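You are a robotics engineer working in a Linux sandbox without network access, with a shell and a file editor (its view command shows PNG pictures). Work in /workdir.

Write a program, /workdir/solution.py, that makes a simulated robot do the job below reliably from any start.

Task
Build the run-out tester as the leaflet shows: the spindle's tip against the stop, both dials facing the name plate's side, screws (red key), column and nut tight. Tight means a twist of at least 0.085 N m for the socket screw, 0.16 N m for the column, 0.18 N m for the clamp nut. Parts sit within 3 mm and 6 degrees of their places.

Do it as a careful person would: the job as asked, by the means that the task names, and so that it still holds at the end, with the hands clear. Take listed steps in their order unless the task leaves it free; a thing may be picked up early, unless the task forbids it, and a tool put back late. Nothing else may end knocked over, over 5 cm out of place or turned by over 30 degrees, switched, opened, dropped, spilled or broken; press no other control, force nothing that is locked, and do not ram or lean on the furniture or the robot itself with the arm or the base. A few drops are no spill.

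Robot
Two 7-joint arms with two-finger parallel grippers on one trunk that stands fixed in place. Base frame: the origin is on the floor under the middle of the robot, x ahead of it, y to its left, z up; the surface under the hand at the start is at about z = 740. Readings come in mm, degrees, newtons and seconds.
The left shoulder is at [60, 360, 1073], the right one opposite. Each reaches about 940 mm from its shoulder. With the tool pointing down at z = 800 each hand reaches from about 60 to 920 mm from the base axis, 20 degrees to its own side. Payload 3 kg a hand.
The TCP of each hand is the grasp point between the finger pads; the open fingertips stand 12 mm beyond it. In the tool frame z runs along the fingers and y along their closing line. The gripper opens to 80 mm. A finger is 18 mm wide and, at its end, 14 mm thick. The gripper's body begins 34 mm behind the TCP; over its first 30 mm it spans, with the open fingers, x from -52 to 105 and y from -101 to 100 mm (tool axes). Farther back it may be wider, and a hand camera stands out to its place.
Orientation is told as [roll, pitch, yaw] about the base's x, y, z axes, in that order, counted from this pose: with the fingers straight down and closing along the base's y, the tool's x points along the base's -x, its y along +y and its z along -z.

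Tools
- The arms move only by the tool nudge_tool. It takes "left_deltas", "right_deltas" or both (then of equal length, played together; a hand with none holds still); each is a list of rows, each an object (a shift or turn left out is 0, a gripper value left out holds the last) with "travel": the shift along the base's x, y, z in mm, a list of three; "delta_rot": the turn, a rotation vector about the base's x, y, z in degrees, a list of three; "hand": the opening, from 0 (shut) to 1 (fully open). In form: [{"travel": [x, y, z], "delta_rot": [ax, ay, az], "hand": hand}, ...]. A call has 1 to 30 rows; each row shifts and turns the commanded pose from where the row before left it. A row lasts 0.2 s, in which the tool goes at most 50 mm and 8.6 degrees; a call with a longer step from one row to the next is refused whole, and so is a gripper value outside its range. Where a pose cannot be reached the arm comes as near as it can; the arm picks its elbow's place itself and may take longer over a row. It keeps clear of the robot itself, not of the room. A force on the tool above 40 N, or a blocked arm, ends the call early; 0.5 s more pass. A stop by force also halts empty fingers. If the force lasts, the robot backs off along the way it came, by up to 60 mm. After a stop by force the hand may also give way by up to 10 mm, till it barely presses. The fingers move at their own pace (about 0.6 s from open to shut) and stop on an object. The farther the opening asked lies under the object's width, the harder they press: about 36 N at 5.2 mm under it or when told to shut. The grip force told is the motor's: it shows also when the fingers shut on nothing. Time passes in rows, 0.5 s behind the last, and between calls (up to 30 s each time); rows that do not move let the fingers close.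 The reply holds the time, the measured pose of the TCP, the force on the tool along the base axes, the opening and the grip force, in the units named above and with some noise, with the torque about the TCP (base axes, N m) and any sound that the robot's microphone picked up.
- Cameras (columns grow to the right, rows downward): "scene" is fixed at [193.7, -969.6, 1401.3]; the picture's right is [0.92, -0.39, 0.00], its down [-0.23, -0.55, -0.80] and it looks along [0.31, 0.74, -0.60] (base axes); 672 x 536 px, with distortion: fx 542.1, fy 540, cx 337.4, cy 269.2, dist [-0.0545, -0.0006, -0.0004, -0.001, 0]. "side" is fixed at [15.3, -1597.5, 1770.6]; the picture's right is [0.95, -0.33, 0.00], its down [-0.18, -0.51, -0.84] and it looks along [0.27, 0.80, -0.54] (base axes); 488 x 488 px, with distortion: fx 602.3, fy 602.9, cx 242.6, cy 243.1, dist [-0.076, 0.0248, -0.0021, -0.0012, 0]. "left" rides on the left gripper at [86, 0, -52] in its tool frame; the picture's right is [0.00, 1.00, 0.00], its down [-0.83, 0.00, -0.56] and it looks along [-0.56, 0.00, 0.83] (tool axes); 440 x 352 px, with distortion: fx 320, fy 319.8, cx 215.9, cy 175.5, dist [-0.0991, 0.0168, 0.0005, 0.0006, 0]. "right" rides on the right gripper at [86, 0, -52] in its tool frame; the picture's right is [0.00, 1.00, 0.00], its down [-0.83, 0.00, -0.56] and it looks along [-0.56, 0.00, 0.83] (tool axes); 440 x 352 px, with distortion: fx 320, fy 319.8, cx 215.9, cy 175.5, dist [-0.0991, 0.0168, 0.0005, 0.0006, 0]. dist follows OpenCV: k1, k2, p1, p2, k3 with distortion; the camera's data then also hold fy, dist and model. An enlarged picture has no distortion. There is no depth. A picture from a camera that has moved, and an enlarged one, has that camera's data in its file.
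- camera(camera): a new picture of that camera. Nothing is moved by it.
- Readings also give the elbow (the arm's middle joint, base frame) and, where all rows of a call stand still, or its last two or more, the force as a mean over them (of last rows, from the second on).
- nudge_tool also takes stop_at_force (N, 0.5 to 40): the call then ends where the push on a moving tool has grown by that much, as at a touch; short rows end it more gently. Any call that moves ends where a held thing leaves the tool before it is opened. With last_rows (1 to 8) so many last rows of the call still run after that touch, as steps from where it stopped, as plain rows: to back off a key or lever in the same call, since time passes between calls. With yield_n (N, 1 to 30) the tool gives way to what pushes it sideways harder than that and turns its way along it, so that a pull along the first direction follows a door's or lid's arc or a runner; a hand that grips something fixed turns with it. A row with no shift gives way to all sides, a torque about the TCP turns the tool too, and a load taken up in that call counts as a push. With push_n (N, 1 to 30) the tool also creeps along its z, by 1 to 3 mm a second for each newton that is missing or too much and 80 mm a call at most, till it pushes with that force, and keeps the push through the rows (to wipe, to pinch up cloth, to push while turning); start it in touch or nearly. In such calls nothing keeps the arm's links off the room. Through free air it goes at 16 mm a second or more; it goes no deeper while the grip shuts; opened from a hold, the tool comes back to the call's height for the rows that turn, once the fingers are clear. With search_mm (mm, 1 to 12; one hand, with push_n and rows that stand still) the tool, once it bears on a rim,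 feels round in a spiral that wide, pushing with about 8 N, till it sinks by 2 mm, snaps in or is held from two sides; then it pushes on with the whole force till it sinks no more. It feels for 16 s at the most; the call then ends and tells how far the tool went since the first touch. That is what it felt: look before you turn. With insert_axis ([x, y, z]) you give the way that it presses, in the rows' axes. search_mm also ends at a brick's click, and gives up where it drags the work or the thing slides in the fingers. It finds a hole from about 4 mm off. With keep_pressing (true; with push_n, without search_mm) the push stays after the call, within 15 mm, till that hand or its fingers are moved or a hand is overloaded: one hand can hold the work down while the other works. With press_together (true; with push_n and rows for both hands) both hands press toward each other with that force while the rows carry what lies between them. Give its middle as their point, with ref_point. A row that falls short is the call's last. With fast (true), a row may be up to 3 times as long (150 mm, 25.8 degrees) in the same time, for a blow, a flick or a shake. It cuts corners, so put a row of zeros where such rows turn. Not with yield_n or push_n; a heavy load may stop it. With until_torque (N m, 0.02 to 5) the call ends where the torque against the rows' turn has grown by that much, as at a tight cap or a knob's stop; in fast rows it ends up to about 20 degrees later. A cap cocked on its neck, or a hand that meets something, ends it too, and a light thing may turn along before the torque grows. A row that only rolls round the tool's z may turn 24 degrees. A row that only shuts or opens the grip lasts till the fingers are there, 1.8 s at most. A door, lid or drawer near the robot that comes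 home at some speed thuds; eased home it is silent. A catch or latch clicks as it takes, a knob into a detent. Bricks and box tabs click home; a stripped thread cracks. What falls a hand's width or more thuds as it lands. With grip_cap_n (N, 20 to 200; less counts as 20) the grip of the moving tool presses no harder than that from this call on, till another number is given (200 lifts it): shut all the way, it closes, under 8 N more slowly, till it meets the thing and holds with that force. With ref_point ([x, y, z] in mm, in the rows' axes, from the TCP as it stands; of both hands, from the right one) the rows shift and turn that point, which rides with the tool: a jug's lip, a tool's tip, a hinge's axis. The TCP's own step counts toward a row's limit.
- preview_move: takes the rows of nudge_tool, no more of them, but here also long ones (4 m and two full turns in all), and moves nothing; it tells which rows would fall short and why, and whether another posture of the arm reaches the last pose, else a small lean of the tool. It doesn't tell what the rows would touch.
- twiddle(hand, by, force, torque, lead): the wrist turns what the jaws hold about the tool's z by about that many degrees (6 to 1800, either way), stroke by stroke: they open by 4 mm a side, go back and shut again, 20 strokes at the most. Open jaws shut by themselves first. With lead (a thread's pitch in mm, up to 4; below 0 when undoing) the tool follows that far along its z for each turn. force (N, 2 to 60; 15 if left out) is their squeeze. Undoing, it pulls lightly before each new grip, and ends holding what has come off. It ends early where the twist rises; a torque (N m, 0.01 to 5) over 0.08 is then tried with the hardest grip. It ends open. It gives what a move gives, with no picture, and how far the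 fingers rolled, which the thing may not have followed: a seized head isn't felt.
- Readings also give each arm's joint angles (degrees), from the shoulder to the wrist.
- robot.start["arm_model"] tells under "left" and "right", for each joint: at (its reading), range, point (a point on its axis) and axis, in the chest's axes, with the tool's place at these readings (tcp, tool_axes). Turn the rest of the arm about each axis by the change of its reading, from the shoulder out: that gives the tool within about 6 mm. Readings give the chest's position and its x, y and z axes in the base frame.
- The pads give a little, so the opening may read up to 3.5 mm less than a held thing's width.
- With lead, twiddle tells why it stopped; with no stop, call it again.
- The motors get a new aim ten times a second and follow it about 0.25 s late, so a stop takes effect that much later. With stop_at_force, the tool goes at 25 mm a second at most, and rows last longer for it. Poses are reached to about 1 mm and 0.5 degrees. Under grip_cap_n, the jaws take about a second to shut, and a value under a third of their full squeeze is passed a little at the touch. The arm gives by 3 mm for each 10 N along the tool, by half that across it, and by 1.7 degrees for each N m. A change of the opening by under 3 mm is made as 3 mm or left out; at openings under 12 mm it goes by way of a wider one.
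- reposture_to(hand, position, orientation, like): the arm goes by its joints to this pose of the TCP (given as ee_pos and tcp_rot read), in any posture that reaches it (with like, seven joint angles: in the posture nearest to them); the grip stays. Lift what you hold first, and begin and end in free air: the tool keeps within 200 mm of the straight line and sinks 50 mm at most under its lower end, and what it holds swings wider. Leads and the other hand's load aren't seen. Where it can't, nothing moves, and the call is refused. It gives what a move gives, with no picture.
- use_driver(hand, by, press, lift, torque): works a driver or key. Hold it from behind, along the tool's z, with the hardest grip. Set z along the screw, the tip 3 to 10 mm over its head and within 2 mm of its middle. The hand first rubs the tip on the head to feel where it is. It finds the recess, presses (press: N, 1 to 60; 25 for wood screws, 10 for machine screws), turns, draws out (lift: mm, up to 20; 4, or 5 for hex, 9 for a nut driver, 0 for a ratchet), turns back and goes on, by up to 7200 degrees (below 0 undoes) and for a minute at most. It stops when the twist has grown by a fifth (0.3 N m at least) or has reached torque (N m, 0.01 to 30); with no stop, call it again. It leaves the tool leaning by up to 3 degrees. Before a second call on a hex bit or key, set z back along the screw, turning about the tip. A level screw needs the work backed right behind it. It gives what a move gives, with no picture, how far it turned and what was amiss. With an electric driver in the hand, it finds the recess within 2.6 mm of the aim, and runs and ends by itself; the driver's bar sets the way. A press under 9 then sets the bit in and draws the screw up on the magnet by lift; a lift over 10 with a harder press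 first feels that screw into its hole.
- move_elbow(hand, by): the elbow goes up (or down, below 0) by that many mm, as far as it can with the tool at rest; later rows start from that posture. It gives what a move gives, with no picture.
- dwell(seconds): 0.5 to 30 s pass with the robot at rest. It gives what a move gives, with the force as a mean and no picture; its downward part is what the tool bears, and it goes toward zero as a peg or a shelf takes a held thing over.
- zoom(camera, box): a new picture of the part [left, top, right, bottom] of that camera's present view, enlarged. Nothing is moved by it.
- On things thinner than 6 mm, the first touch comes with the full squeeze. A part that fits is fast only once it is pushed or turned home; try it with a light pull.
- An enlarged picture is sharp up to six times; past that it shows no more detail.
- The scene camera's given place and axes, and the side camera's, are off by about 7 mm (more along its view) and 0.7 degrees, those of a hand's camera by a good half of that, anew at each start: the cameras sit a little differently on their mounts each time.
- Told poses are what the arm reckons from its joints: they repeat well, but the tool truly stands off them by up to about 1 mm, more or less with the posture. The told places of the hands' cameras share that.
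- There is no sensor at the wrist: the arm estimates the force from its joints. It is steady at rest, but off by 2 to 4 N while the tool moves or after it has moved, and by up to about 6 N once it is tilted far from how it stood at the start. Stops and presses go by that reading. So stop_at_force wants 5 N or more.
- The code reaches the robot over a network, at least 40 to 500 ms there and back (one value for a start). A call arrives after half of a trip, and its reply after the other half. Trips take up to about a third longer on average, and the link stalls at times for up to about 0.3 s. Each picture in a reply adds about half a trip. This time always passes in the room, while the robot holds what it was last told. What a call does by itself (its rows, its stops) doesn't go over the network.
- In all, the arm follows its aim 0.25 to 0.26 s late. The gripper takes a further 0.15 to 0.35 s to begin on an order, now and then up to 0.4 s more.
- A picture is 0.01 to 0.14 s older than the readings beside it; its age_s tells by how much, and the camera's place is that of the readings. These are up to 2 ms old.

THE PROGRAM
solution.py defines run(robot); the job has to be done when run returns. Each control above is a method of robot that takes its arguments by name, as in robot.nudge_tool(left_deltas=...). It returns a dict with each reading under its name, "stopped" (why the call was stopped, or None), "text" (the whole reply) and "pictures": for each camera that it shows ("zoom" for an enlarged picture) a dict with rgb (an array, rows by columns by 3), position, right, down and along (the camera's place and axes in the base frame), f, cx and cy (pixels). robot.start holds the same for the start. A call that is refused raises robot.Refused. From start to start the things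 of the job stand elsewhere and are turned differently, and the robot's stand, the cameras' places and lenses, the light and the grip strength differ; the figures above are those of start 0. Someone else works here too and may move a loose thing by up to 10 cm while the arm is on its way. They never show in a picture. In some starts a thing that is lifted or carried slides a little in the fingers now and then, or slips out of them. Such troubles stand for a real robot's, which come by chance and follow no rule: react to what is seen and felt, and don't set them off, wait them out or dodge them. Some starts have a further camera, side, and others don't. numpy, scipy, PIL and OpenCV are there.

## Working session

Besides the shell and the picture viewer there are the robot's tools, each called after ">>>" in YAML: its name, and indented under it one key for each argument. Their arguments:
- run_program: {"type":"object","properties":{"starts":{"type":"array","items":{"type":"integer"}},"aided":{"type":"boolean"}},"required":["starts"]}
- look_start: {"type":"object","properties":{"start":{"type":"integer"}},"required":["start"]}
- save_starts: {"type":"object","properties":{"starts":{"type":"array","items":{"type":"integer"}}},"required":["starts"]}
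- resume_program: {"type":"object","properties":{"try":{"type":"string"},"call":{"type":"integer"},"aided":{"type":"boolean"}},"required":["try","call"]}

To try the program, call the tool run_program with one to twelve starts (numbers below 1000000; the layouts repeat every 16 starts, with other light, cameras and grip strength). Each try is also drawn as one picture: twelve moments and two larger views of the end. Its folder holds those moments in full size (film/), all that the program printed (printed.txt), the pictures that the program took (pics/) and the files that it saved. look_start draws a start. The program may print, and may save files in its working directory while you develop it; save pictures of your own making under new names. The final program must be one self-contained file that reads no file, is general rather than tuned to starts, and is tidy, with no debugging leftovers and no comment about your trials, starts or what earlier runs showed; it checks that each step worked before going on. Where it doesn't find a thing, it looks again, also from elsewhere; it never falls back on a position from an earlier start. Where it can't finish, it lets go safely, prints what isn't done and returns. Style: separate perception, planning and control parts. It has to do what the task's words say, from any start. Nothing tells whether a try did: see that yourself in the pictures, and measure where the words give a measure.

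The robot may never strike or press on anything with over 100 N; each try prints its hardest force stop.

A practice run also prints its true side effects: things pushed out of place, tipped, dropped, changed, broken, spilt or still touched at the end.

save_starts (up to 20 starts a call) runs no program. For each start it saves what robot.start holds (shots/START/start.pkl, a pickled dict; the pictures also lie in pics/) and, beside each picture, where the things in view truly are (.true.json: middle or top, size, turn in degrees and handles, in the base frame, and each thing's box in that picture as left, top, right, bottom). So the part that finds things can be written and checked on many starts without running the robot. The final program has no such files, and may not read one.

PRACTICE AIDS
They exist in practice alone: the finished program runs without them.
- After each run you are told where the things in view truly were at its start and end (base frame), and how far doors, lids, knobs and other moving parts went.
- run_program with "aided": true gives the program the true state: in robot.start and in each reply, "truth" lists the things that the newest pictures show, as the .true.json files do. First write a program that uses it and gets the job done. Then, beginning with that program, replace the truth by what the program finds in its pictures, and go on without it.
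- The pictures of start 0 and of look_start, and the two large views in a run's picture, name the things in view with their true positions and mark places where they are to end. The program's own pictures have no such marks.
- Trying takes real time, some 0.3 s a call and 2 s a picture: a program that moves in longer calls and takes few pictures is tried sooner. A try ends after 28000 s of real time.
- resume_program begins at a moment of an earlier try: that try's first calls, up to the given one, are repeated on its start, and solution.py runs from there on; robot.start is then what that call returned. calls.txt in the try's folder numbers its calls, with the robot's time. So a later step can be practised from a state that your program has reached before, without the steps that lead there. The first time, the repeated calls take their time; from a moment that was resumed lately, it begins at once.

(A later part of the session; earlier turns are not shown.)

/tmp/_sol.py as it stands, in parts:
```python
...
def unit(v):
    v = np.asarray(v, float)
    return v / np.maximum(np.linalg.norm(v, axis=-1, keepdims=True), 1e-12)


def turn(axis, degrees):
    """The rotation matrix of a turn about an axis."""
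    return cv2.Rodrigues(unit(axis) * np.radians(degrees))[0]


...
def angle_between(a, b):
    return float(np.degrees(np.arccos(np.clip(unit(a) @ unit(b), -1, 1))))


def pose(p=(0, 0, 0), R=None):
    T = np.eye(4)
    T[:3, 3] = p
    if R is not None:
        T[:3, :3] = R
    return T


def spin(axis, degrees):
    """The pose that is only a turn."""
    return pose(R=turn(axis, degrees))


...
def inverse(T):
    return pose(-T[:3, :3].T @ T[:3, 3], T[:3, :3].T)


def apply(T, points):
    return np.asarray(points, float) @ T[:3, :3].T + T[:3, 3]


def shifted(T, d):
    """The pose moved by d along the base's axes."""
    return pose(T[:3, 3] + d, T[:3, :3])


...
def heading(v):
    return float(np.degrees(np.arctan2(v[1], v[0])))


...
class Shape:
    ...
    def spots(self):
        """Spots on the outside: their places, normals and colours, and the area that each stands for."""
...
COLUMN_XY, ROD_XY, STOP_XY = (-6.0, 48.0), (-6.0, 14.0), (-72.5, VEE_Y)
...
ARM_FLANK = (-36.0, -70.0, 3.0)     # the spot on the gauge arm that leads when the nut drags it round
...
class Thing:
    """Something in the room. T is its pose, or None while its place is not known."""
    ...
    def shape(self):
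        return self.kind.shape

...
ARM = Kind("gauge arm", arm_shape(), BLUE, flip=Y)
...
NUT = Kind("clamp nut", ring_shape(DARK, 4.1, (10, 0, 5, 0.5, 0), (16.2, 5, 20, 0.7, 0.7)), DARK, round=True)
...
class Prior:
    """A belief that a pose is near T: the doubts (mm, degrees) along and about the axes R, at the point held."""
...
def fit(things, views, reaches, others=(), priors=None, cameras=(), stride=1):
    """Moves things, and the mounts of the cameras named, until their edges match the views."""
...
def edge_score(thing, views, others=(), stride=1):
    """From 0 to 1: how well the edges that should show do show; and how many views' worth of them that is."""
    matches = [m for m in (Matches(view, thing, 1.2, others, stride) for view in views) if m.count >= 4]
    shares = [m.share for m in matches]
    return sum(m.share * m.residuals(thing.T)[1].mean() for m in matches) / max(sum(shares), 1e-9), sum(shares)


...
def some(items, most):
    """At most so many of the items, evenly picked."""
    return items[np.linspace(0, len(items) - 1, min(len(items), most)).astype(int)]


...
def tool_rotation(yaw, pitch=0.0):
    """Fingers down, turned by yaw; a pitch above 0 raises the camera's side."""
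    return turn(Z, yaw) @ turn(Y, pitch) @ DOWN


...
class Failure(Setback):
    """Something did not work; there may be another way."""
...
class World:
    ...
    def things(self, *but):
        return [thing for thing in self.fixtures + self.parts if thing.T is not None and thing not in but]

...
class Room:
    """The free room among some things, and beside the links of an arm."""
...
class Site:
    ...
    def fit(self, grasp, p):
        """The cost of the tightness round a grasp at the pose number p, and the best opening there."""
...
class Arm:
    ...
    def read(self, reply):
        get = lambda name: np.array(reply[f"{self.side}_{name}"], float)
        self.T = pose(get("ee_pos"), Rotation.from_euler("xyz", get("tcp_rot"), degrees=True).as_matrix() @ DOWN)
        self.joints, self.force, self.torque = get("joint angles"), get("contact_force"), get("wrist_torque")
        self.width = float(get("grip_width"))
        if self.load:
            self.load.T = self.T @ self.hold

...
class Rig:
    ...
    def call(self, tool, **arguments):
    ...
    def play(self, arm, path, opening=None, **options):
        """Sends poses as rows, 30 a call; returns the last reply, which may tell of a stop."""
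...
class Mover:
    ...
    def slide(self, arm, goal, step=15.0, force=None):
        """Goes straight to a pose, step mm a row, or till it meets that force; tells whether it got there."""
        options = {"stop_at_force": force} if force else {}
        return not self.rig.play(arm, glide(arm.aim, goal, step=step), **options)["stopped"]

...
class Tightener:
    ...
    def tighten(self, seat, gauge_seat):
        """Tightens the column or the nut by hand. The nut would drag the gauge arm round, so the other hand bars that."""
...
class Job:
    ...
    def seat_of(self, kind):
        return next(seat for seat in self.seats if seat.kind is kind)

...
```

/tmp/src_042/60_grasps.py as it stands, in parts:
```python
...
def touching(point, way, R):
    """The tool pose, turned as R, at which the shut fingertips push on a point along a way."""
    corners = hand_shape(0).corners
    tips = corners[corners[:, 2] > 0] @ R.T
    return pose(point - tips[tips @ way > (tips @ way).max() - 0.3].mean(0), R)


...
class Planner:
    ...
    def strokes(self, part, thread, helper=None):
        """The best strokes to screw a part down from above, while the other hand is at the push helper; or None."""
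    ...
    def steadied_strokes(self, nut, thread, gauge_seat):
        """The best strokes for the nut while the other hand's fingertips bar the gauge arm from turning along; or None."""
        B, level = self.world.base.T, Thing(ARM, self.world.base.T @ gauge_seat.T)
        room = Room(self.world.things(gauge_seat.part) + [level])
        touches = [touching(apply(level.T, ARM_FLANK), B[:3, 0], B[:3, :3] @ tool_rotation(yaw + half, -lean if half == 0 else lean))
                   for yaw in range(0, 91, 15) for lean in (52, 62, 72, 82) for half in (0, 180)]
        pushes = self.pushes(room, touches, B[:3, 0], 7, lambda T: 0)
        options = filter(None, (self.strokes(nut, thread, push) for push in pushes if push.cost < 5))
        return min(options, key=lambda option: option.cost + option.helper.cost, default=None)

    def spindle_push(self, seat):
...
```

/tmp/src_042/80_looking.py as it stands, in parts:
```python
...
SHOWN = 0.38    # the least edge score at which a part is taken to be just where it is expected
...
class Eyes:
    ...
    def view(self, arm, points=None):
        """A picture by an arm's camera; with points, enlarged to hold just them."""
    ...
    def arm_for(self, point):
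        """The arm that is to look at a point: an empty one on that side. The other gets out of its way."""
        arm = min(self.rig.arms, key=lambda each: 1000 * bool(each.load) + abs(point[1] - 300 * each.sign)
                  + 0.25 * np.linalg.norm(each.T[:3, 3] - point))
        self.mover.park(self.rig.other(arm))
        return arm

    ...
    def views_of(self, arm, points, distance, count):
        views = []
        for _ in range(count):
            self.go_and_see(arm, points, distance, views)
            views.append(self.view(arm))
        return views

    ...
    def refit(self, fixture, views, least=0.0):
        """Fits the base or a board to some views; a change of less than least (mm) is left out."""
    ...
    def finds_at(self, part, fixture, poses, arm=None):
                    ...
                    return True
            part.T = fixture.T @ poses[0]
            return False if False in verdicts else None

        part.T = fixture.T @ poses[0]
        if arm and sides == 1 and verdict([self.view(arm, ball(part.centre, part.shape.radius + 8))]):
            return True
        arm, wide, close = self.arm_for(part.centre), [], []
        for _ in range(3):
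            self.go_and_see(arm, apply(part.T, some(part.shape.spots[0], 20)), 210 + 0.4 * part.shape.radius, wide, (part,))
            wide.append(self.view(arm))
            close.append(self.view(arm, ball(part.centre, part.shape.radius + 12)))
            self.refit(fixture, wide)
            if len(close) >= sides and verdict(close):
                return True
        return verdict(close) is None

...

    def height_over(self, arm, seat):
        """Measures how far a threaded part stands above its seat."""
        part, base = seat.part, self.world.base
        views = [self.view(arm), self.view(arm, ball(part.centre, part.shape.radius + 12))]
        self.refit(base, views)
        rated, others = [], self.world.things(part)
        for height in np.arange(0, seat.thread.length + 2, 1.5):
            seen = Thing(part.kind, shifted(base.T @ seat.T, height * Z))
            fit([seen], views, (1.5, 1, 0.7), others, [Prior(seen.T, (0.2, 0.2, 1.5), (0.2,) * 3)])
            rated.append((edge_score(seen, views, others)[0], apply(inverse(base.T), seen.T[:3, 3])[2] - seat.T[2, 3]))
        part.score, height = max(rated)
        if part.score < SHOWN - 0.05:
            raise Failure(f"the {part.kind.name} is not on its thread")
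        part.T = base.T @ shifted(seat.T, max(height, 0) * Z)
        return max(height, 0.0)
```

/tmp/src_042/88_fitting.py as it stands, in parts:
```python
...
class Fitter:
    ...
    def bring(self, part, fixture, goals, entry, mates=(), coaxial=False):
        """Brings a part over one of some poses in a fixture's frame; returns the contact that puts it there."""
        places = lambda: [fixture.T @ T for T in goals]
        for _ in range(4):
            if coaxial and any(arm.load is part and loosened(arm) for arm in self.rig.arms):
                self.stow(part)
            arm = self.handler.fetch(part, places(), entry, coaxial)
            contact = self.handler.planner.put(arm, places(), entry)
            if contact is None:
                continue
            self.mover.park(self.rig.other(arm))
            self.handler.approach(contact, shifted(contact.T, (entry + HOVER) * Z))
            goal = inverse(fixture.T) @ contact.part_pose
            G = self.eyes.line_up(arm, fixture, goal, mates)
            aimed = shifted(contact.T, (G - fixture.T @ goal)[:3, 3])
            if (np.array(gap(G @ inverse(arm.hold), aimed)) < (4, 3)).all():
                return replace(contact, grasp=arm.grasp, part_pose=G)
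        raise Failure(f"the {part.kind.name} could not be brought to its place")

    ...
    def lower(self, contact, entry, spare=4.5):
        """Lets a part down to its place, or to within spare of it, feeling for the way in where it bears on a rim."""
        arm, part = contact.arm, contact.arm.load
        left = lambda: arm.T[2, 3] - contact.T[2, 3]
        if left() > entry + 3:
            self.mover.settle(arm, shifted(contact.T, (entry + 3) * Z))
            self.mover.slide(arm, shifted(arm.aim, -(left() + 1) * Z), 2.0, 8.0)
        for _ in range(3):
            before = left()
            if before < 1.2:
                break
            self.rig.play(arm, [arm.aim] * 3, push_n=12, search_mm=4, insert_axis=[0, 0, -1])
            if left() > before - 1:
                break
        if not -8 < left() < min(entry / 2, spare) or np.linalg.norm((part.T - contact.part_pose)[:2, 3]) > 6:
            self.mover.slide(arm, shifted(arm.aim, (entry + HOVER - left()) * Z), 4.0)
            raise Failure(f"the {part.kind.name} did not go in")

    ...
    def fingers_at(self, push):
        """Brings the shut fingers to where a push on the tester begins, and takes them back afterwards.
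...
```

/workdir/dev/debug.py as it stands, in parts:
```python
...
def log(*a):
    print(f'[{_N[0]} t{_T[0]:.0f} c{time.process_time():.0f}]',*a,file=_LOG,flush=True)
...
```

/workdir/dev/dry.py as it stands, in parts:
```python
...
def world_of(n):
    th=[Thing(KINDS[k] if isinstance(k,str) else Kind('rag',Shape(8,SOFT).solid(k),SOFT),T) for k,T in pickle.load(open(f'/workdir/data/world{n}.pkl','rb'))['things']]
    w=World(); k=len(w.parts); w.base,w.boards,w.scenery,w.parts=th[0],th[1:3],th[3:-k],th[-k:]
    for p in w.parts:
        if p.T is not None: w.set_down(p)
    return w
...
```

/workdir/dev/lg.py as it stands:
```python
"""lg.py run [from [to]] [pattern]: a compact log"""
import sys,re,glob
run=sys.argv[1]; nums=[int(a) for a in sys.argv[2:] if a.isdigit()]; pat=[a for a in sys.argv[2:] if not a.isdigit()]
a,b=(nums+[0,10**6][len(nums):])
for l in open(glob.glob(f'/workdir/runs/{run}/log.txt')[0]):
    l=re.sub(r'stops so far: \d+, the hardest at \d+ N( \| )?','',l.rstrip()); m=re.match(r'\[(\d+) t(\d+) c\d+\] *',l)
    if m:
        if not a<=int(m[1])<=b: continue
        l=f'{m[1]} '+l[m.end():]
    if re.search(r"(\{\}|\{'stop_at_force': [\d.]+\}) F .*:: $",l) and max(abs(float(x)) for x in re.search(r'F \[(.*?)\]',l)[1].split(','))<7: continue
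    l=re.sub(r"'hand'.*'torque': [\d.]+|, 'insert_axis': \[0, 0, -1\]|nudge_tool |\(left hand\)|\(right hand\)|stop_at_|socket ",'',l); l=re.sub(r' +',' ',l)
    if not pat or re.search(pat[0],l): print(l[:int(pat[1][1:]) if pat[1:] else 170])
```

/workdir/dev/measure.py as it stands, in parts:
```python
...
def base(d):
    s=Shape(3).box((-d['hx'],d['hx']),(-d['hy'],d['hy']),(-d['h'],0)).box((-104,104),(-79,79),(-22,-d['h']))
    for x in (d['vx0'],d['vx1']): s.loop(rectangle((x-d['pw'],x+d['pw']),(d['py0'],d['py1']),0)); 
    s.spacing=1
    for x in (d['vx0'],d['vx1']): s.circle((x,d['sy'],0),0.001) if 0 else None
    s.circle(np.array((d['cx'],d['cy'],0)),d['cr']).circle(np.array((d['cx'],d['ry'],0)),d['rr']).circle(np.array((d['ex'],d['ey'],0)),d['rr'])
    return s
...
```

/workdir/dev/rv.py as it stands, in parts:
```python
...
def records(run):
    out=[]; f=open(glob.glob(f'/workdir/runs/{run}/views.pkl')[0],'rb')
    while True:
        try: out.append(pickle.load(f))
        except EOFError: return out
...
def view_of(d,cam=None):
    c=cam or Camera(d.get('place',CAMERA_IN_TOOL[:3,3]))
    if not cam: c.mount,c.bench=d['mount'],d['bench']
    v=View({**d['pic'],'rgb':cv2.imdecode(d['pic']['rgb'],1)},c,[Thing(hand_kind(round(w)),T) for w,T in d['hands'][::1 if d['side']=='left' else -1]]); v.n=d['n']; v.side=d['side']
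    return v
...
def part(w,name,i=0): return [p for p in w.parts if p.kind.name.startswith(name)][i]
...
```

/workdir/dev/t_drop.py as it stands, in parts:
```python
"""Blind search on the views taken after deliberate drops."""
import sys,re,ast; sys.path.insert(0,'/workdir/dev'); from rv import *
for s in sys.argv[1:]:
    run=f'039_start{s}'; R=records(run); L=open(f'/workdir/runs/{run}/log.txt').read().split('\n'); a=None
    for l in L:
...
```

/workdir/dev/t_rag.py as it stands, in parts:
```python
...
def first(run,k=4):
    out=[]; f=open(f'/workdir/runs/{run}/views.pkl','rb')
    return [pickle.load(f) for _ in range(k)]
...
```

```bash
cd /workdir && python dev/lg.py 042_start108 860 1100 . x170 | grep -v "refit" | cut -c1-170 | head -120
```

```text
861 shows clamp nut True 0.68
861 ===== finish clamp nut 58min
869 strokes left 112.5 [387.0, 3.7, 830.3] z[0.19, 0.93, -0.31] yaw-101
874 height 7.7 0.61
881 stroke 10 0.29 113 False Tz 0.03 0.06 F [-1.0, 1.0, -0.0] w 31.0
885 stroke 10 0.29 19 True Tz -0.12 -0.09 F [-1.0, 1.0, -0.0] w 31.2
889 stroke 10 0.29 113 False Tz 0.11 0.1 F [-3.0, 2.0, -0.0] w 30.4
893 stroke 10 0.29 113 False Tz -0.06 -0.03 F [-1.0, -1.0, -2.0] w 30.6
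897 stroke 10 0.29 112 False Tz -0.05 -0.05 F [-1.0, -1.0, -2.0] w 31.2
901 stroke 10 0.29 113 False Tz 0.1 0.06 F [-1.0, -0.0, 0.0] w 31.2
905 stroke 10 0.29 113 False Tz -0.06 -0.05 F [-1.0, -1.0, -1.0] w 30.6
909 stroke 10 0.29 113 False Tz -0.18 -0.17 F [-1.0, -1.0, -1.0] w 30.6
913 stroke 10 0.29 113 False Tz 0.04 0.08 F [-1.0, -0.0, -3.0] w 31.2
917 stroke 10 0.29 113 False Tz -0.08 -0.06 F [-0.0, 0.0, -2.0] w 31.2
921 stroke 10 0.29 113 False Tz 0.1 0.11 F [-0.0, -1.0, -1.0] w 30.6
925 stroke 10 0.29 113 False Tz -0.02 -0.06 F [-0.0, 1.0, -1.0] w 30.6
929 stroke 10 0.29 113 False Tz -0.03 -0.09 F [0.0, 0.0, -0.0] w 31.2
933 stroke 10 0.29 113 False Tz 0.01 0.04 F [0.0, 0.0, -2.0] w 31.2
937 stroke 10 0.29 113 False Tz -0.12 -0.12 F [1.0, 2.0, 0.0] w 30.6
941 stroke 4 0.29 113 False Tz -0.19 -0.19 F [-1.0, 0.0, -1.0] w 30.6
945 stroke 4 0.29 113 False Tz 0.04 0.03 F [1.0, -1.0, -6.0] w 31.2
949 stroke 4 0.29 113 False Tz 0.02 -0.01 F [-2.0, 1.0, -2.0] w 31.2
953 stroke 4 0.29 113 False Tz 0.11 0.09 F [-2.0, -0.0, -1.0] w 30.6
957 stroke 4 0.29 47 True Tz -0.14 0.0 F [-1.0, 1.0, -1.0] w 30.6
961 stroke 4 0.29 4 True Tz -0.18 -0.04 F [-1.0, -0.0, -2.0] w 31.2
965 stroke 4 0.29 2 True Tz -0.23 -0.1 F [-1.0, 0.0, -3.0] w 31.2
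969 stroke 4 0.29 8 True Tz -0.16 -0.05 F [-0.0, -0.0, -2.0] w 31.0
974 height 0.38 0.55
977 ===== put dial 69min
985 confirm dial True 0.91 None [595.0, -150.9, 762.7] z[0.88, -0.32, -0.35] yaw-108
985 plan dial 4.9 r w41 o53 lean9 c0.2 G[0.0, -3.0, -1.0] | l w18 o30 lean0 c0.0 G[0.0, 0.0, 12.0] | HO lean58 [540. 180. 860.]
989 sight 0.82 [-0.1 0.5 -0.4] 0.5
992 gripped w 40.7 missed [ 0.1 -0.3 0.7] F [-0.8 -1.2 3.1]
994 in_hand 0.37 [-0.5, 0.2, -0.2] [-0.1 0.6 0.3]
999 in_hand 0.39 [0.2, 0.1, -0.2] [ 0.1 -0.6 0. ]
1002 sight 0.99 [-0.9 0.4 -0.4] 1.0
1003 l 2 {} F [1.0, 3.3, -6.1] Tz -0.11 w 30.0 z 874.6 yaw 0 ::
1005 gripped w 18.1 missed [0.7 0.1 0.9] F [ 0.8 3.6 -5.8]
1010 in_hand 0.53 [0.5, 0.1, 0.2] [-0.4 0.5 -0.2]
1011 l 4 {} F [-0.1, 2.6, -8.4] Tz -0.04 w 18.1 z 1020.4 yaw 0 ::
1016 in_hand 0.50 [0.4, -0.0, -0.2] [0.1 0. 0.3]
1016 offset [-0.32 0.38 -0. ]
1019 l 24 {'force': 8.0} F [-0.9, 0.6, -0.2] Tz 0.04 w 18.1 z 896.8 yaw -11 :: stopped in row 16 : FORCE;
1020 l 3 {'push_n': 12, 'search_mm': 4} F [-0.2, -0.4, 0.8] Tz 0.16 w 18.1 z 874.6 yaw -11 :: the left tool went since the first touch: [-1.5, 0.1, -21.8] | stopped in ro
1020 lowered [-1. -0.4 -0.6] [-0. -0.4 -0.1] F [-0.2 -0.4 0.8]
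1024 shows dial True 0.59
1024 ===== put dial 72min
1030 confirm dial True 0.99 None [594.8, -325.8, 759.1] z[-0.28, -0.96, 0.0] yaw-17
1030 plan dial 6.5 r w8 o20 lean33 c0.8 G[1.0, 5.0, -40.0] | l w18 o30 lean0 c0.0 G[0.0, 0.0, 12.0] | HO lean64 [540. 180. 900.]
1035 sight 1.02 [ 0.6 0.1 -1.1] 0.9
1038 gripped w 7.0 missed [ 0.3 -0.2 0.6] F [-0.3 1.9 0.3]
1040 in_hand 0.62 [0.5, 0.1, -0.6] [-0.3 -0.7 0. ]
1044 in_hand 0.59 [-0.4, -0.1, 0.2] [ 0. 0.9 -0.1]
1045 reposture_to l 0 {} F [-2.5, 2.3, -7.6] Tz 0.23 w 30.0 z 938.0 yaw 40 ::
1047 sight 0.77 [-0.1 0.2 -0.7] 2.2
1048 l 2 {} F [-4.3, 2.5, -8.6] Tz 0.24 w 30.0 z 926.9 yaw 40 ::
1049 l 6 {'force': 10.0} F [-2.4, 2.9, -7.2] Tz 0.16 w 30.0 z 918.1 yaw 40 ::
1050 l 1 {} F [-2.7, 3.0, -7.0] Tz 0.11 w 18.1 z 918.1 yaw 40 ::
1050 gripped w 18.1 missed [ 0.2 -0.2 0.1] F [-2.7 3. -7. ]
1055 in_hand 0.57 [0.3, 0.2, -0.1] [-0.4 -0.3 0.2]
1056 l 3 {} F [-2.6, 2.1, -9.3] Tz 0.04 w 18.1 z 1020.0 yaw 41 ::
1061 in_hand 0.49 [0.6, -0.1, -0.5] [ 0.2 -0.1 -0.4]
1061 offset [-1.54 -0.4 -0. ]
1064 l 23 {'force': 8.0} F [0.7, -1.1, -2.4] Tz 0.05 w 18.1 z 895.9 yaw 168 :: stopped in row 14 : FORCE;
1065 l 3 {'push_n': 12, 'search_mm': 4} F [-8.6, 7.9, 5.8] Tz -0.16 w 18.1 z 873.8 yaw 168 :: the left tool went since the first touch: [6.5, 0.3, -0.1]
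1066 ! lower the dial did not go in
1066 ! put the dial did not go in
1066 ===== put dial 75min
1070 in_hand 0.49 [0.0, 0.1, -0.0] [ 0.3 0.2 -0.2]
1070 offset [ 3.78 0.36 -0. ]
1073 l 24 {'force': 8.0} F [-0.5, 0.5, -1.2] Tz 0.15 w 18.1 z 896.1 yaw 168 :: stopped in row 15 : FORCE;
1074 l 3 {'push_n': 12, 'search_mm': 4} F [0.3, -0.6, 1.9] Tz 0.01 w 18.1 z 874.1 yaw 168 :: the left tool went since the first touch: [1.7, 0.0, -21.9] | stopped in row 
1074 lowered [ 1.7 -0.1 0.4] [-0.2 -0.1 -0.4] F [ 0.3 -0.6 1.9]
1078 shows dial True 0.51
1078 ===== inspect 76min
1083 shows end stop True 0.72
1086 shows dial False 0.42
1089 shows dial False 0.21
1092 shows dial False 0.34
1092 shows dial False 0.34
1095 shows dial True 0.57
1095 ! inspect a part has left its place
1095 ===== put dial 77min
```

```bash
cd /workdir && for r in 105 106 107 110 112 113 116 117; do echo "== $r"; awk '/===== put dial/{f=1} f' runs/042_start$r/log.txt | grep "offset\|first touch\|lowered\|did not" | sed -e 's/\[\([0-9]*\) t[0-9]* c[0-9]*\]/\1/' -e "s/nudge_tool.*F \[/F [/" -e 's/the .* tool went since the first touch//' | cut -c1-130; done; ls runs/042_start106 | head -30
```

```text
== 105
880 offset [ 3.48 -1.5   0.  ]
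884     F [-0.5, 0.3, -1.9] Tz -0.02 w 18.0 z 874.9 yaw -12 :: : [-1.5, 2.1, 0.0] | stopped in row 3 (left hand): it sank and bear
884 lowered [-2.1  1.5  1.7] [-0.7 -0.3 -0.7] F [-0.5  0.3 -1.9]
925 offset [3.  0.4 0. ]
929     F [1.6, 0.3, -1.4] Tz -0.01 w 18.0 z 867.7 yaw -11 :: : [-1.7, 1.4, -21.9] | stopped in row 3 (left hand): it sank and bea
930     F [1.4, -0.8, -0.2] Tz -0.1 w 18.0 z 867.6 yaw -12 :: : [-3.4, 0.5, 0.2] | stopped in row 3 (left hand): it sank and bears
930 lowered [-4.2  1.3  1.1] [-1.8 -0.8 -0.7] F [ 1.4 -0.8 -0.2]
954 offset [-0.2   0.17 -0.  ]
== 106
964 offset [-1.31 -0.31 -0.  ]
968     F [1.4, -0.7, 2.4] Tz -0.12 w 17.4 z 877.8 yaw 35 :: : [-1.9, 1.1, 0.2] | stopped in row 3 (left hand): it sank and bears 
968 lowered [-2.5  0.6  1.8] [-1.8 -0.7  0.9] F [ 1.4 -0.7  2.4]
1013 offset [-1.42 -1.59 -0.  ]
1016 lowered [0.3 0.  0.9] [ 0.2 -0.1 -0. ] F [ 0.8 -0.2  0.3]
1040 offset [0.44 0.55 0.  ]
== 107
976 offset [ 0.46 -0.22 -0.  ]
980     F [1.1, -4.0, 1.0] Tz -0.01 w 18.0 z 873.8 yaw -163 :: : [-1.3, 1.5, -0.2] | stopped in row 3 (left hand): it sank and bea
980 lowered [-1.   1.4  0.5] [-1.1 -0.4  0.3] F [ 1.1 -4.   1. ]
1022 offset [1.8  1.34 0.  ]
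1025 lowered [ 0.5 -0.3  0. ] [ 0.3  0.3 -0. ] F [1.7 0.7 3.1]
1049 offset [ 0.58  0.32 -0.  ]
== 110
1170 offset [-0.79  0.99 -0.  ]
1173 lowered [0.2 0.  0.6] [ 0.  -0.2 -0. ] F [-0.8  3.   3. ]
1214 offset [-1.05  0.28 -0.  ]
1217 lowered [0.1 0.1 1.2] [ 0.2 -0.  -0. ] F [-2.4  3.3  6.2]
1241 offset [-0.14  0.93  0.  ]
== 112
955 offset [-0.24 -0.63 -0.  ]
958 lowered [-0.1 -0.2  0.5] [-0.1 -0.1  0.3] F [-0.7  1.2  2.1]
1000 offset [ 0.66 -1.46 -0.  ]
1004     F [-2.1, -0.7, 3.9] Tz 0.14 w 17.8 z 867.7 yaw -90 :: : [0.7, 1.7, 0.0] | stopped in row 3 (left hand): it sank and bears
1004 lowered [0.9 1.9 0.3] [0.  0.8 0.5] F [-2.1 -0.7  3.9]
1027 offset [-0.26 -0.53 -0.  ]
== 113
1059 offset [-0.45  0.48 -0.  ]
1062 lowered [ 0.1  0.1 -0.3] [0.  0.1 0.1] F [0.3 1.9 3.4]
1102 offset [-0.84 -0.5  -0.  ]
1105 lowered [-0.2 -0.   0.3] [-0.  -0.2  0.1] F [-0.3  2.   3.4]
1129 offset [-1.    0.01 -0.  ]
== 116
1258 offset [-1.39  0.54 -0.  ]
1261 lowered [-0.1  0.1  1.1] [ 0. -0.  0.] F [-0.4  0.3  2.7]
1354 offset [-1.04 -0.93 -0.  ]
1357 lowered [ 0.4 -0.2 -0.2] [0.1 0.2 0.1] F [-0.5  1.2  3.6]
1381 offset [-1.05 -0.03  0.  ]
== 117
1082 offset [ 0.2  -0.37 -0.  ]
1085 lowered [-0.2  0.2  0.4] [ 0.3 -0.1  0.2] F [0.9 0.3 2.9]
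1128 offset [-0.34 -0.2  -0.  ]
1131 lowered [-0.3  0.3  0.8] [-0.   0.1 -0.1] F [ 1.9 -0.5  4.7]
1155 offset [-0.14  0.97 -0.  ]
calls.txt
film
film.png
first.pkl
log.txt
pics
printed.txt
solution.py
start.pkl
state_0.pkl
state_1020.pkl
state_131.pkl
state_178.pkl
state_224.pkl
state_312.pkl
state_370.pkl
state_383.pkl
state_412.pkl
state_42.pkl
state_439.pkl
state_472.pkl
state_482.pkl
state_577.pkl
state_659.pkl
state_690.pkl
state_71.pkl
state_730.pkl
state_759.pkl
state_814.pkl
state_89.pkl
```

```bash
cd /workdir && cat > /tmp/t10.py <<'E'
import sys,re; sys.path.insert(0,'/workdir/dev'); from rv import *
def yaw_of(w,views,sag):
    arm=part(w,'gauge'); B=w.base.T; seat=pose((*COLUMN_XY,62))
    best=[]
    for a in (-3,0,3):
        T=B@seat@spin(Z,a)@(pose(1.75*Z,turn(X,7.2)) if sag else np.eye(4))
        th=Thing(ARM,T); others=w.things(arm)+[th]
        fit([th],views,(2.5,1.5,1,0.7),others,[Prior(T,(0.4,0.4,0.6),(2 if sag else 0.6,0.6,4),B[:3,:3],T[:3,3])])
        sc,sh=edge_score(th,views,others); L=inverse(B@seat)@th.T
        best.append((round(sc,2),round(sh,2),round(heading(L[:3,0]),1),apply(L,(0,-70,12)).round(1).tolist()))
    return max(best)
for r in sys.argv[1:]:
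    run='042_start'+r; R=records(run); L=open(f'/workdir/runs/{run}/log.txt').read()
    marks=[(int(a),b) for a,b in re.findall(r'\[(\d+) t\d+ c\d+\] ===== (.*?) +\d+min',L)]
    n0=min(n for n,t in marks if t=='put washer'); nn=min(n for n,t in marks if t=='put dial')
    print('==',r,[(n,t[-6:]) for n,t in marks if n>=n0])
    for d in R:
        if d['n']<n0-3: continue
        w=world_of(d); v=view_of(d)
        if np.linalg.norm(v.eye-part(w,'gauge').centre)>300 or v.f[0]>1100: continue
        if edge_score(part(w,'gauge'),[v],w.things())[1]<0.3: continue
        print(d['n'],round(v.f[0]),yaw_of(w,[v],d['n']<nn-8))
E
python /tmp/t10.py 105 106 116 2>&1 | cut -c1-170 | head -90
```

```text
== 105 [(670, 'washer'), (698, 'mp nut'), (727, 'mp nut'), (841, 't dial'), (888, 't dial'), (934, 'nspect')]
670 305 (np.float64(0.63), np.float64(0.87), 0.0, [0.1, -70.5, 4.9])
689 320 (np.float64(0.74), np.float64(0.68), -0.1, [0.1, -70.4, 5.4])
718 320 (np.float64(0.71), np.float64(0.82), -0.5, [-0.2, -71.0, 5.7])
727 828 (np.float64(0.68), np.float64(0.34), -0.8, [-0.6, -70.4, 6.4])
734 320 (np.float64(0.56), np.float64(0.86), -0.5, [-0.3, -71.2, 4.7])
741 320 (np.float64(0.65), np.float64(0.73), 0.4, [0.7, -69.5, 5.6])
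837 320 (np.float64(0.64), np.float64(0.74), 2.2, [3.3, -70.1, 11.8])
879 320 (np.float64(0.58), np.float64(0.68), 2.2, [3.6, -70.7, 11.8])
880 465 (np.float64(0.64), np.float64(0.68), 2.2, [3.6, -70.6, 11.8])
888 468 (np.float64(0.64), np.float64(0.59), 2.1, [3.5, -69.8, 12.1])
924 320 (np.float64(0.61), np.float64(0.62), 2.2, [3.5, -70.0, 11.6])
934 451 (np.float64(0.67), np.float64(0.44), 0.0, [1.1, -69.9, 11.6])
938 320 (np.float64(0.54), np.float64(0.53), 0.1, [0.7, -70.1, 12.4])
941 320 (np.float64(0.58), np.float64(0.62), 0.2, [0.5, -70.1, 11.8])
942 676 (np.float64(0.68), np.float64(0.62), 0.1, [0.4, -70.0, 11.5])
944 320 (np.float64(0.57), np.float64(0.62), -0.2, [0.3, -69.7, 12.8])
945 681 (np.float64(0.66), np.float64(0.57), -0.1, [0.6, -69.8, 12.7])
947 320 (np.float64(0.62), np.float64(0.53), -0.2, [0.5, -69.7, 12.7])
948 472 (np.float64(0.66), np.float64(0.52), -0.2, [0.5, -69.7, 12.6])
950 320 (np.float64(0.5), np.float64(0.68), -0.2, [0.8, -70.1, 12.8])
951 482 (np.float64(0.56), np.float64(0.68), -0.3, [0.9, -69.9, 12.9])
953 320 (np.float64(0.59), np.float64(0.47), 0.1, [1.3, -71.0, 12.2])
== 106 [(730, 'washer'), (759, 'mp nut'), (814, 'mp nut'), (926, 't dial'), (972, 't dial'), (1020, 'nspect')]
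730 322 (np.float64(0.77), np.float64(0.97), 0.3, [0.9, -69.7, 4.9])
751 320 (np.float64(0.71), np.float64(0.96), 0.4, [1.1, -70.4, 4.5])
804 320 (np.float64(0.72), np.float64(0.85), 0.5, [0.9, -70.0, 6.0])
814 796 (np.float64(0.71), np.float64(0.66), 0.7, [0.0, -71.1, 4.7])
819 320 (np.float64(0.61), np.float64(0.89), 0.6, [0.6, -69.9, 5.7])
826 320 (np.float64(0.52), np.float64(0.8), 1.2, [1.2, -72.0, 4.9])
827 745 (np.float64(0.61), np.float64(0.51), 1.1, [1.1, -72.2, 5.0])
922 320 (np.float64(0.56), np.float64(0.8), 1.0, [1.6, -70.5, 11.4])
923 703 (np.float64(0.65), np.float64(0.54), 1.2, [1.8, -70.5, 11.6])
963 320 (np.float64(0.67), np.float64(0.81), 1.1, [1.1, -69.7, 11.6])
964 430 (np.float64(0.78), np.float64(0.3), 1.0, [1.4, -69.7, 11.9])
972 458 (np.float64(0.73), np.float64(0.54), 1.4, [1.6, -70.2, 11.3])
998 408 (np.float64(0.54), np.float64(0.65), 1.5, [1.8, -70.5, 12.3])
1007 375 (np.float64(0.52), np.float64(0.56), 1.4, [1.7, -70.6, 12.1])
1012 320 (np.float64(0.63), np.float64(0.51), 1.7, [3.3, -70.6, 11.6])
1020 416 (np.float64(0.68), np.float64(0.36), 1.8, [2.7, -69.7, 11.2])
1024 320 (np.float64(0.55), np.float64(0.45), 1.0, [1.7, -69.9, 12.6])
1027 320 (np.float64(0.59), np.float64(0.62), 1.7, [2.7, -70.1, 11.6])
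1028 651 (np.float64(0.67), np.float64(0.57), 1.5, [2.8, -70.1, 12.0])
1030 320 (np.float64(0.63), np.float64(0.61), 1.7, [2.6, -70.3, 11.3])
1031 654 (np.float64(0.71), np.float64(0.55), 1.5, [2.5, -70.3, 12.0])
1033 320 (np.float64(0.5), np.float64(0.48), 1.6, [2.1, -69.5, 12.5])
1034 472 (np.float64(0.51), np.float64(0.49), 1.6, [2.0, -69.5, 12.6])
1036 320 (np.float64(0.55), np.float64(0.65), 1.4, [1.9, -70.5, 12.0])
1037 470 (np.float64(0.61), np.float64(0.65), 1.4, [1.4, -70.5, 12.2])
1039 320 (np.float64(0.56), np.float64(0.58), 1.7, [1.6, -70.5, 12.6])
== 116 [(1055, 'washer'), (1081, 'mp nut'), (1110, 'mp nut'), (1218, 't dial'), (1265, 't dial'), (1288, 't dial'), (1317, 't dial'), (1361, 'nspect')]
1055 319 (np.float64(0.64), np.float64(0.89), 0.6, [1.2, -70.8, 5.7])
1073 320 (np.float64(0.73), np.float64(0.95), 0.5, [1.8, -70.8, 6.0])
1101 320 (np.float64(0.64), np.float64(0.78), 0.7, [1.4, -70.1, 4.8])
1115 320 (np.float64(0.63), np.float64(0.88), 0.5, [0.1, -70.6, 4.4])
1122 320 (np.float64(0.54), np.float64(0.79), 0.9, [2.1, -70.8, 5.6])
1123 720 (np.float64(0.67), np.float64(0.54), 0.6, [2.0, -70.7, 5.7])
1214 320 (np.float64(0.53), np.float64(0.75), -1.8, [-1.0, -70.0, 12.4])
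1215 686 (np.float64(0.65), np.float64(0.47), -1.8, [-1.0, -69.9, 12.6])
1241 390 (np.float64(0.63), np.float64(0.92), -1.4, [-1.8, -69.9, 12.1])
1257 320 (np.float64(0.63), np.float64(0.81), -1.7, [-1.9, -70.2, 11.0])
1258 438 (np.float64(0.68), np.float64(0.31), -1.9, [-1.8, -70.3, 11.3])
1265 453 (np.float64(0.64), np.float64(0.52), -1.5, [-1.4, -70.0, 11.1])
1284 390 (np.float64(0.56), np.float64(0.6), -0.8, [-0.6, -69.8, 12.8])
1288 351 (np.float64(0.6), np.float64(0.72), -1.4, [-1.5, -69.8, 12.6])
1292 390 (np.float64(0.59), np.float64(0.62), -1.3, [-1.5, -69.9, 12.4])
1296 351 (np.float64(0.61), np.float64(0.73), -1.4, [-1.6, -69.9, 12.3])
1313 320 (np.float64(0.58), np.float64(0.3), -1.0, [-0.6, -70.5, 12.1])
1316 320 (np.float64(0.57), np.float64(0.69), -1.6, [-2.1, -69.9, 11.5])
1317 655 (np.float64(0.63), np.float64(0.65), -1.7, [-2.0, -70.0, 11.7])
1337 324 (np.float64(0.55), np.float64(0.68), -1.1, [-1.1, -69.7, 12.5])
1353 320 (np.float64(0.64), np.float64(0.57), -1.4, [-0.2, -69.9, 12.1])
1361 436 (np.float64(0.63), np.float64(0.34), -1.4, [-1.1, -70.0, 10.9])
1365 320 (np.float64(0.51), np.float64(0.42), -1.5, [-1.2, -69.9, 12.1])
1368 320 (np.float64(0.53), np.float64(0.62), -1.3, [-1.5, -70.3, 11.6])
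1369 659 (np.float64(0.63), np.float64(0.58), -1.6, [-1.6, -70.4, 11.8])
1371 320 (np.float64(0.5), np.float64(0.62), -1.5, [-1.0, -69.9, 11.9])
1372 655 (np.float64(0.59), np.float64(0.56), -1.7, [-0.9, -70.1, 12.6])
1374 320 (np.float64(0.59), np.float64(0.45), -1.9, [-1.5, -69.8, 12.4])
1375 470 (np.float64(0.65), np.float64(0.45), -1.8, [-1.2, -69.7, 12.3])
1377 320 (np.float64(0.51), np.float64(0.47), -1.8, [-1.9, -69.8, 11.9])
1378 477 (np.float64(0.57), np.float64(0.47), -1.7, [-2.0, -69.7, 12.1])
1380 320 (np.float64(0.52), np.float64(0.39), -1.7, [-2.3, -70.1, 12.1])
```

```bash
cd /workdir && cat > /tmp/e1.py <<'E'
import sys; sys.path.insert(0,'/workdir/dev'); from edit import sub
sub('src/60_grasps.py',
('''        B, level = self.world.base.T, Thing(ARM, self.world.base.T @ gauge_seat.T)
        room = Room(self.world.things(gauge_seat.part) + [level])
        touches = [touching(apply(level.T, ARM_FLANK), B[:3, 0], B[:3, :3] @ tool_rotation(yaw + half, -lean if half == 0 else lean))
                   for yaw in range(0, 91, 15) for lean in (52, 62, 72, 82) for half in (0, 180)]
        pushes = self.pushes(room, touches, B[:3, 0], 7, lambda T: 0)
        options = filter(None, (self.strokes(nut, thread, push) for push in pushes if push.cost < 5))
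        return min(options, key=lambda option: option.cost + option.helper.cost, default=None)
''','''        pushes = self.flank_pushes(gauge_seat, 1, range(0, 91, 15), (52, 62, 72, 82))
        options = filter(None, (self.strokes(nut, thread, push) for push in pushes if push.cost < 5))
        return min(options, key=lambda option: option.cost + option.helper.cost, default=None)

    def flank_pushes(self, seat, sense, yaws=range(-30, 91, 15), leans=(20, 35, 50, 65, 80)):
        """The pushes that turn the gauge arm till it is square on the base, against the clock if sense is 1; the best first."""
        B, level = self.world.base.T, Thing(ARM, self.world.base.T @ seat.T)
        spot, way = apply(level.T, np.multiply(ARM_FLANK, (sense, 1, 1))), sense * B[:3, 0]
        touches = [touching(spot, way, B[:3, :3] @ tool_rotation(90 - sense * (90 - yaw) + half, lean if half else -lean))
                   for yaw, lean, half in itertools.product(yaws, leans, (0, 180))]
        return self.pushes(Room(self.world.things(seat.part) + [level]), touches, way, 7, lambda T: 0)
'''))
sub('src/80_looking.py',
('''    def height_over(self, arm, seat):''','''    def skew(self, seat, views):
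        """Measures by how many degrees the clamped gauge arm is turned about the column, against the clock."""
        base, others, rated = self.world.base, self.world.things(seat.part), []
        self.refit(base, views)
        for angle in (-3, 0, 3):
            seen = Thing(ARM, base.T @ seat.T @ spin(Z, angle))
            fit([seen], views, (2.5, 1.5, 1, 0.7), others, [Prior(seen.T, (0.4, 0.4, 0.6), (0.6, 0.6, 4), held=seen.T[:3, 3])])
            score, share = edge_score(seen, views, others)
            rated.append((score * min(1.0, share / 0.3), heading((inverse(base.T) @ seen.T)[:3, 0])))
        seat.part.score, angle = max(rated)
        if seat.part.score < SHOWN - 0.08:
            raise Failure("the gauge arm is not to be seen in its place")
        return angle

    def height_over(self, arm, seat):'''))
sub('src/88_fitting.py',
('''        for _ in range(3):
            before = left()
            if before < 1.2:
                break
            self.rig.play(arm, [arm.aim] * 3, push_n=12, search_mm=4, insert_axis=[0, 0, -1])
            if left() > before - 1:
                break
''','''        for _ in range(4):
            if not (sinks(1.2, push_n=9) or sinks(min(entry / 4, 3.5), push_n=12, search_mm=4)):
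                break
'''),
('''        """Lets a part down to its place, or to within spare of it, feeling for the way in where it bears on a rim."""
        arm, part = contact.arm, contact.arm.load
        left = lambda: arm.T[2, 3] - contact.T[2, 3]
''','''        """Lets a part down to its place, or to within spare of it, feeling for the way in where it bears on a rim.

        A straight push goes before each search, as a search with the part in its hole would drag the work about."""
        arm, part = contact.arm, contact.arm.load
        left = lambda: arm.T[2, 3] - contact.T[2, 3]

        def sinks(least, **how):
            before = left()
            if before > least:
                self.rig.play(arm, [arm.aim] * 3, insert_axis=[0, 0, -1], **how)
            return left() < before - 1

'''))
E
cp -r src /tmp/src_042b 2>/dev/null; python /tmp/e1.py
cat > dev/x_skew.py <<'E'
def main(job):
    seat=job.seat_of(ARM); eyes,mover=job.eyes,job.mover
    arm=eyes.arm_for(seat.part.centre)
    views=eyes.views_of(arm,apply(seat.part.T,some(ARM.shape.spots[0],30)),240,1)
    a=eyes.skew(seat,views); log('skew',a,seat.part.score)
    for sense in (-int(np.sign(a)),int(np.sign(a))):
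        pushes=job.handler.planner.flank_pushes(seat,sense); log('pushes',len(pushes),[(round(p.cost,1),p.arm.side[0],round(angle_between(p.T[:3,2],-Z))) for p in pushes[:6]])
        with job.fitter.fingers_at(pushes[0]) as push:
            arm,way=push.arm,unit(push.run_up)
            for d in (-4,-2,-1,0,1,2,3,4):
                mover.slide(arm,shifted(push.T,d*way),0.5,18.0)
                r=job.rig.call('dwell',seconds=0.5); B=job.world.base.T
                s=eyes.skew(seat,[eyes.view(arm)])
                log('d',d,'at',round((arm.T-push.T)[:3,3]@way,1),'F',round(arm.force@way,1),'skew',round(s,2),round(seat.part.score,2),'base moved',(job.world.base.T-B)[:2,3].round(1))
                if s*sense>1.5: break
    job.tightener.tighten(job.seat_of(NUT),seat)
    arm=eyes.arm_for(seat.part.centre)
    log('skew',eyes.skew(seat,eyes.views_of(arm,apply(seat.part.T,some(ARM.shape.spots[0],30)),240,1)))
E
dev/b.sh 042_start105/state_841.pkl dev/x_skew.py; ls runs | tail -3; head -5 runs/042_start105/calls.txt
```

```text
3765 lines
042_start113
042_start116
042_start117
1 2.7 s reposture_to
2 2.9 s camera
3 5.3 s reposture_to
4 5.5 s camera
5 7.4 s reposture_to
```

```bash
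cd /workdir && python dev/lg.py 042_start105 727 745 . x170 | head -20; python dev/lg.py 042_start105 825 841 . x170 | head; python dev/lg.py 042_start116 1110 1126 . x170 | head -20;python dev/lg.py 042_start116 1195 1218 . x170 | head -12; python dev/lg.py 042_start106 814 828 . x170 | head -12; python dev/rv.py 042_start105:734:734:raw 042_start105:837:837:raw 042_start116:1115:1115:raw 042_start116:1214:1214:raw 042_start106:819:819:raw 042_start106:922:922:raw
```

```text
727 shows clamp nut True 0.74
727 ===== finish clamp nut 42min
734 refit base 0.44 [-0.4 -0.6 -0.7] [ 0.15 -0.04 0.16]
737 strokes right 112.5 [444.8, 47.7, 822.4] z[0.83, 0.55, -0.14] yaw34
742 refit base 0.38 [0.3 1.3 0.4] [-0.15 0.18 0.01]
742 height 7.86 0.66
825 stroke 4 0.29 2 True Tz -0.11 -0.06 F [0.0, -1.0, 1.0] w 30.9
829 stroke 4 0.29 1 True Tz -0.23 -0.07 F [-0.0, -0.0, 0.0] w 30.6
833 stroke 4 0.29 1 True Tz -0.28 -0.09 F [-1.0, -1.0, 0.0] w 30.6
838 refit base 0.36 [0.5 0.1 0. ] [-0.01 -0.01 0. ]
838 height 0.76 0.65
841 l 3 {} F [-1.5, 6.9, 2.1] Tz -0.8 w 0.0 z 828.2 yaw -147 ::
841 ===== put dial 55min
841 ! travel no clear way was found
1110 shows clamp nut True 0.73
1110 ===== finish clamp nut 65min
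1115 refit base 0.55 [-1.3 -0.5 -0.8] [ 0.08 0.02 -0.22]
1118 strokes left 120.0 [400.3, 33.7, 828.2] z[-0.15, 0.98, -0.14] yaw99
1123 refit base 0.43 [ 0.6 -0. 0.4] [-0.17 -0.08 0.21]
1123 height 8.26 0.64
1198 stroke 4 0.29 91 True Tz -0.1 -0.06 F [-1.0, 1.0, -0.0] w 31.3
1202 stroke 4 0.29 14 True Tz -0.33 -0.26 F [0.0, 0.0, 1.0] w 31.3
1206 stroke 4 0.29 30 True Tz -0.22 -0.13 F [-1.0, 1.0, 1.0] w 30.4
1210 stroke 4 0.29 3 True Tz -0.24 -0.08 F [0.0, -1.0, 0.0] w 30.4
1215 refit base 0.42 [0.3 0.4 0.5] [ 0.04 -0.02 0.04]
1215 height 0.69 0.62
1218 ===== put dial 77min
814 shows clamp nut True 0.71
814 ===== finish clamp nut 58min
819 refit base 0.57 [ 0.5 -0.9 -0. ] [-0.28 0.2 0.29]
822 strokes right 112.5 [474.3, 3.5, 824.1] z[-0.17, -0.87, -0.47] yaw79
827 refit base 0.49 [-0.6 1.7 -0.7] [ 0.24 -0.04 -0.28]
827 height 7.63 0.63
```

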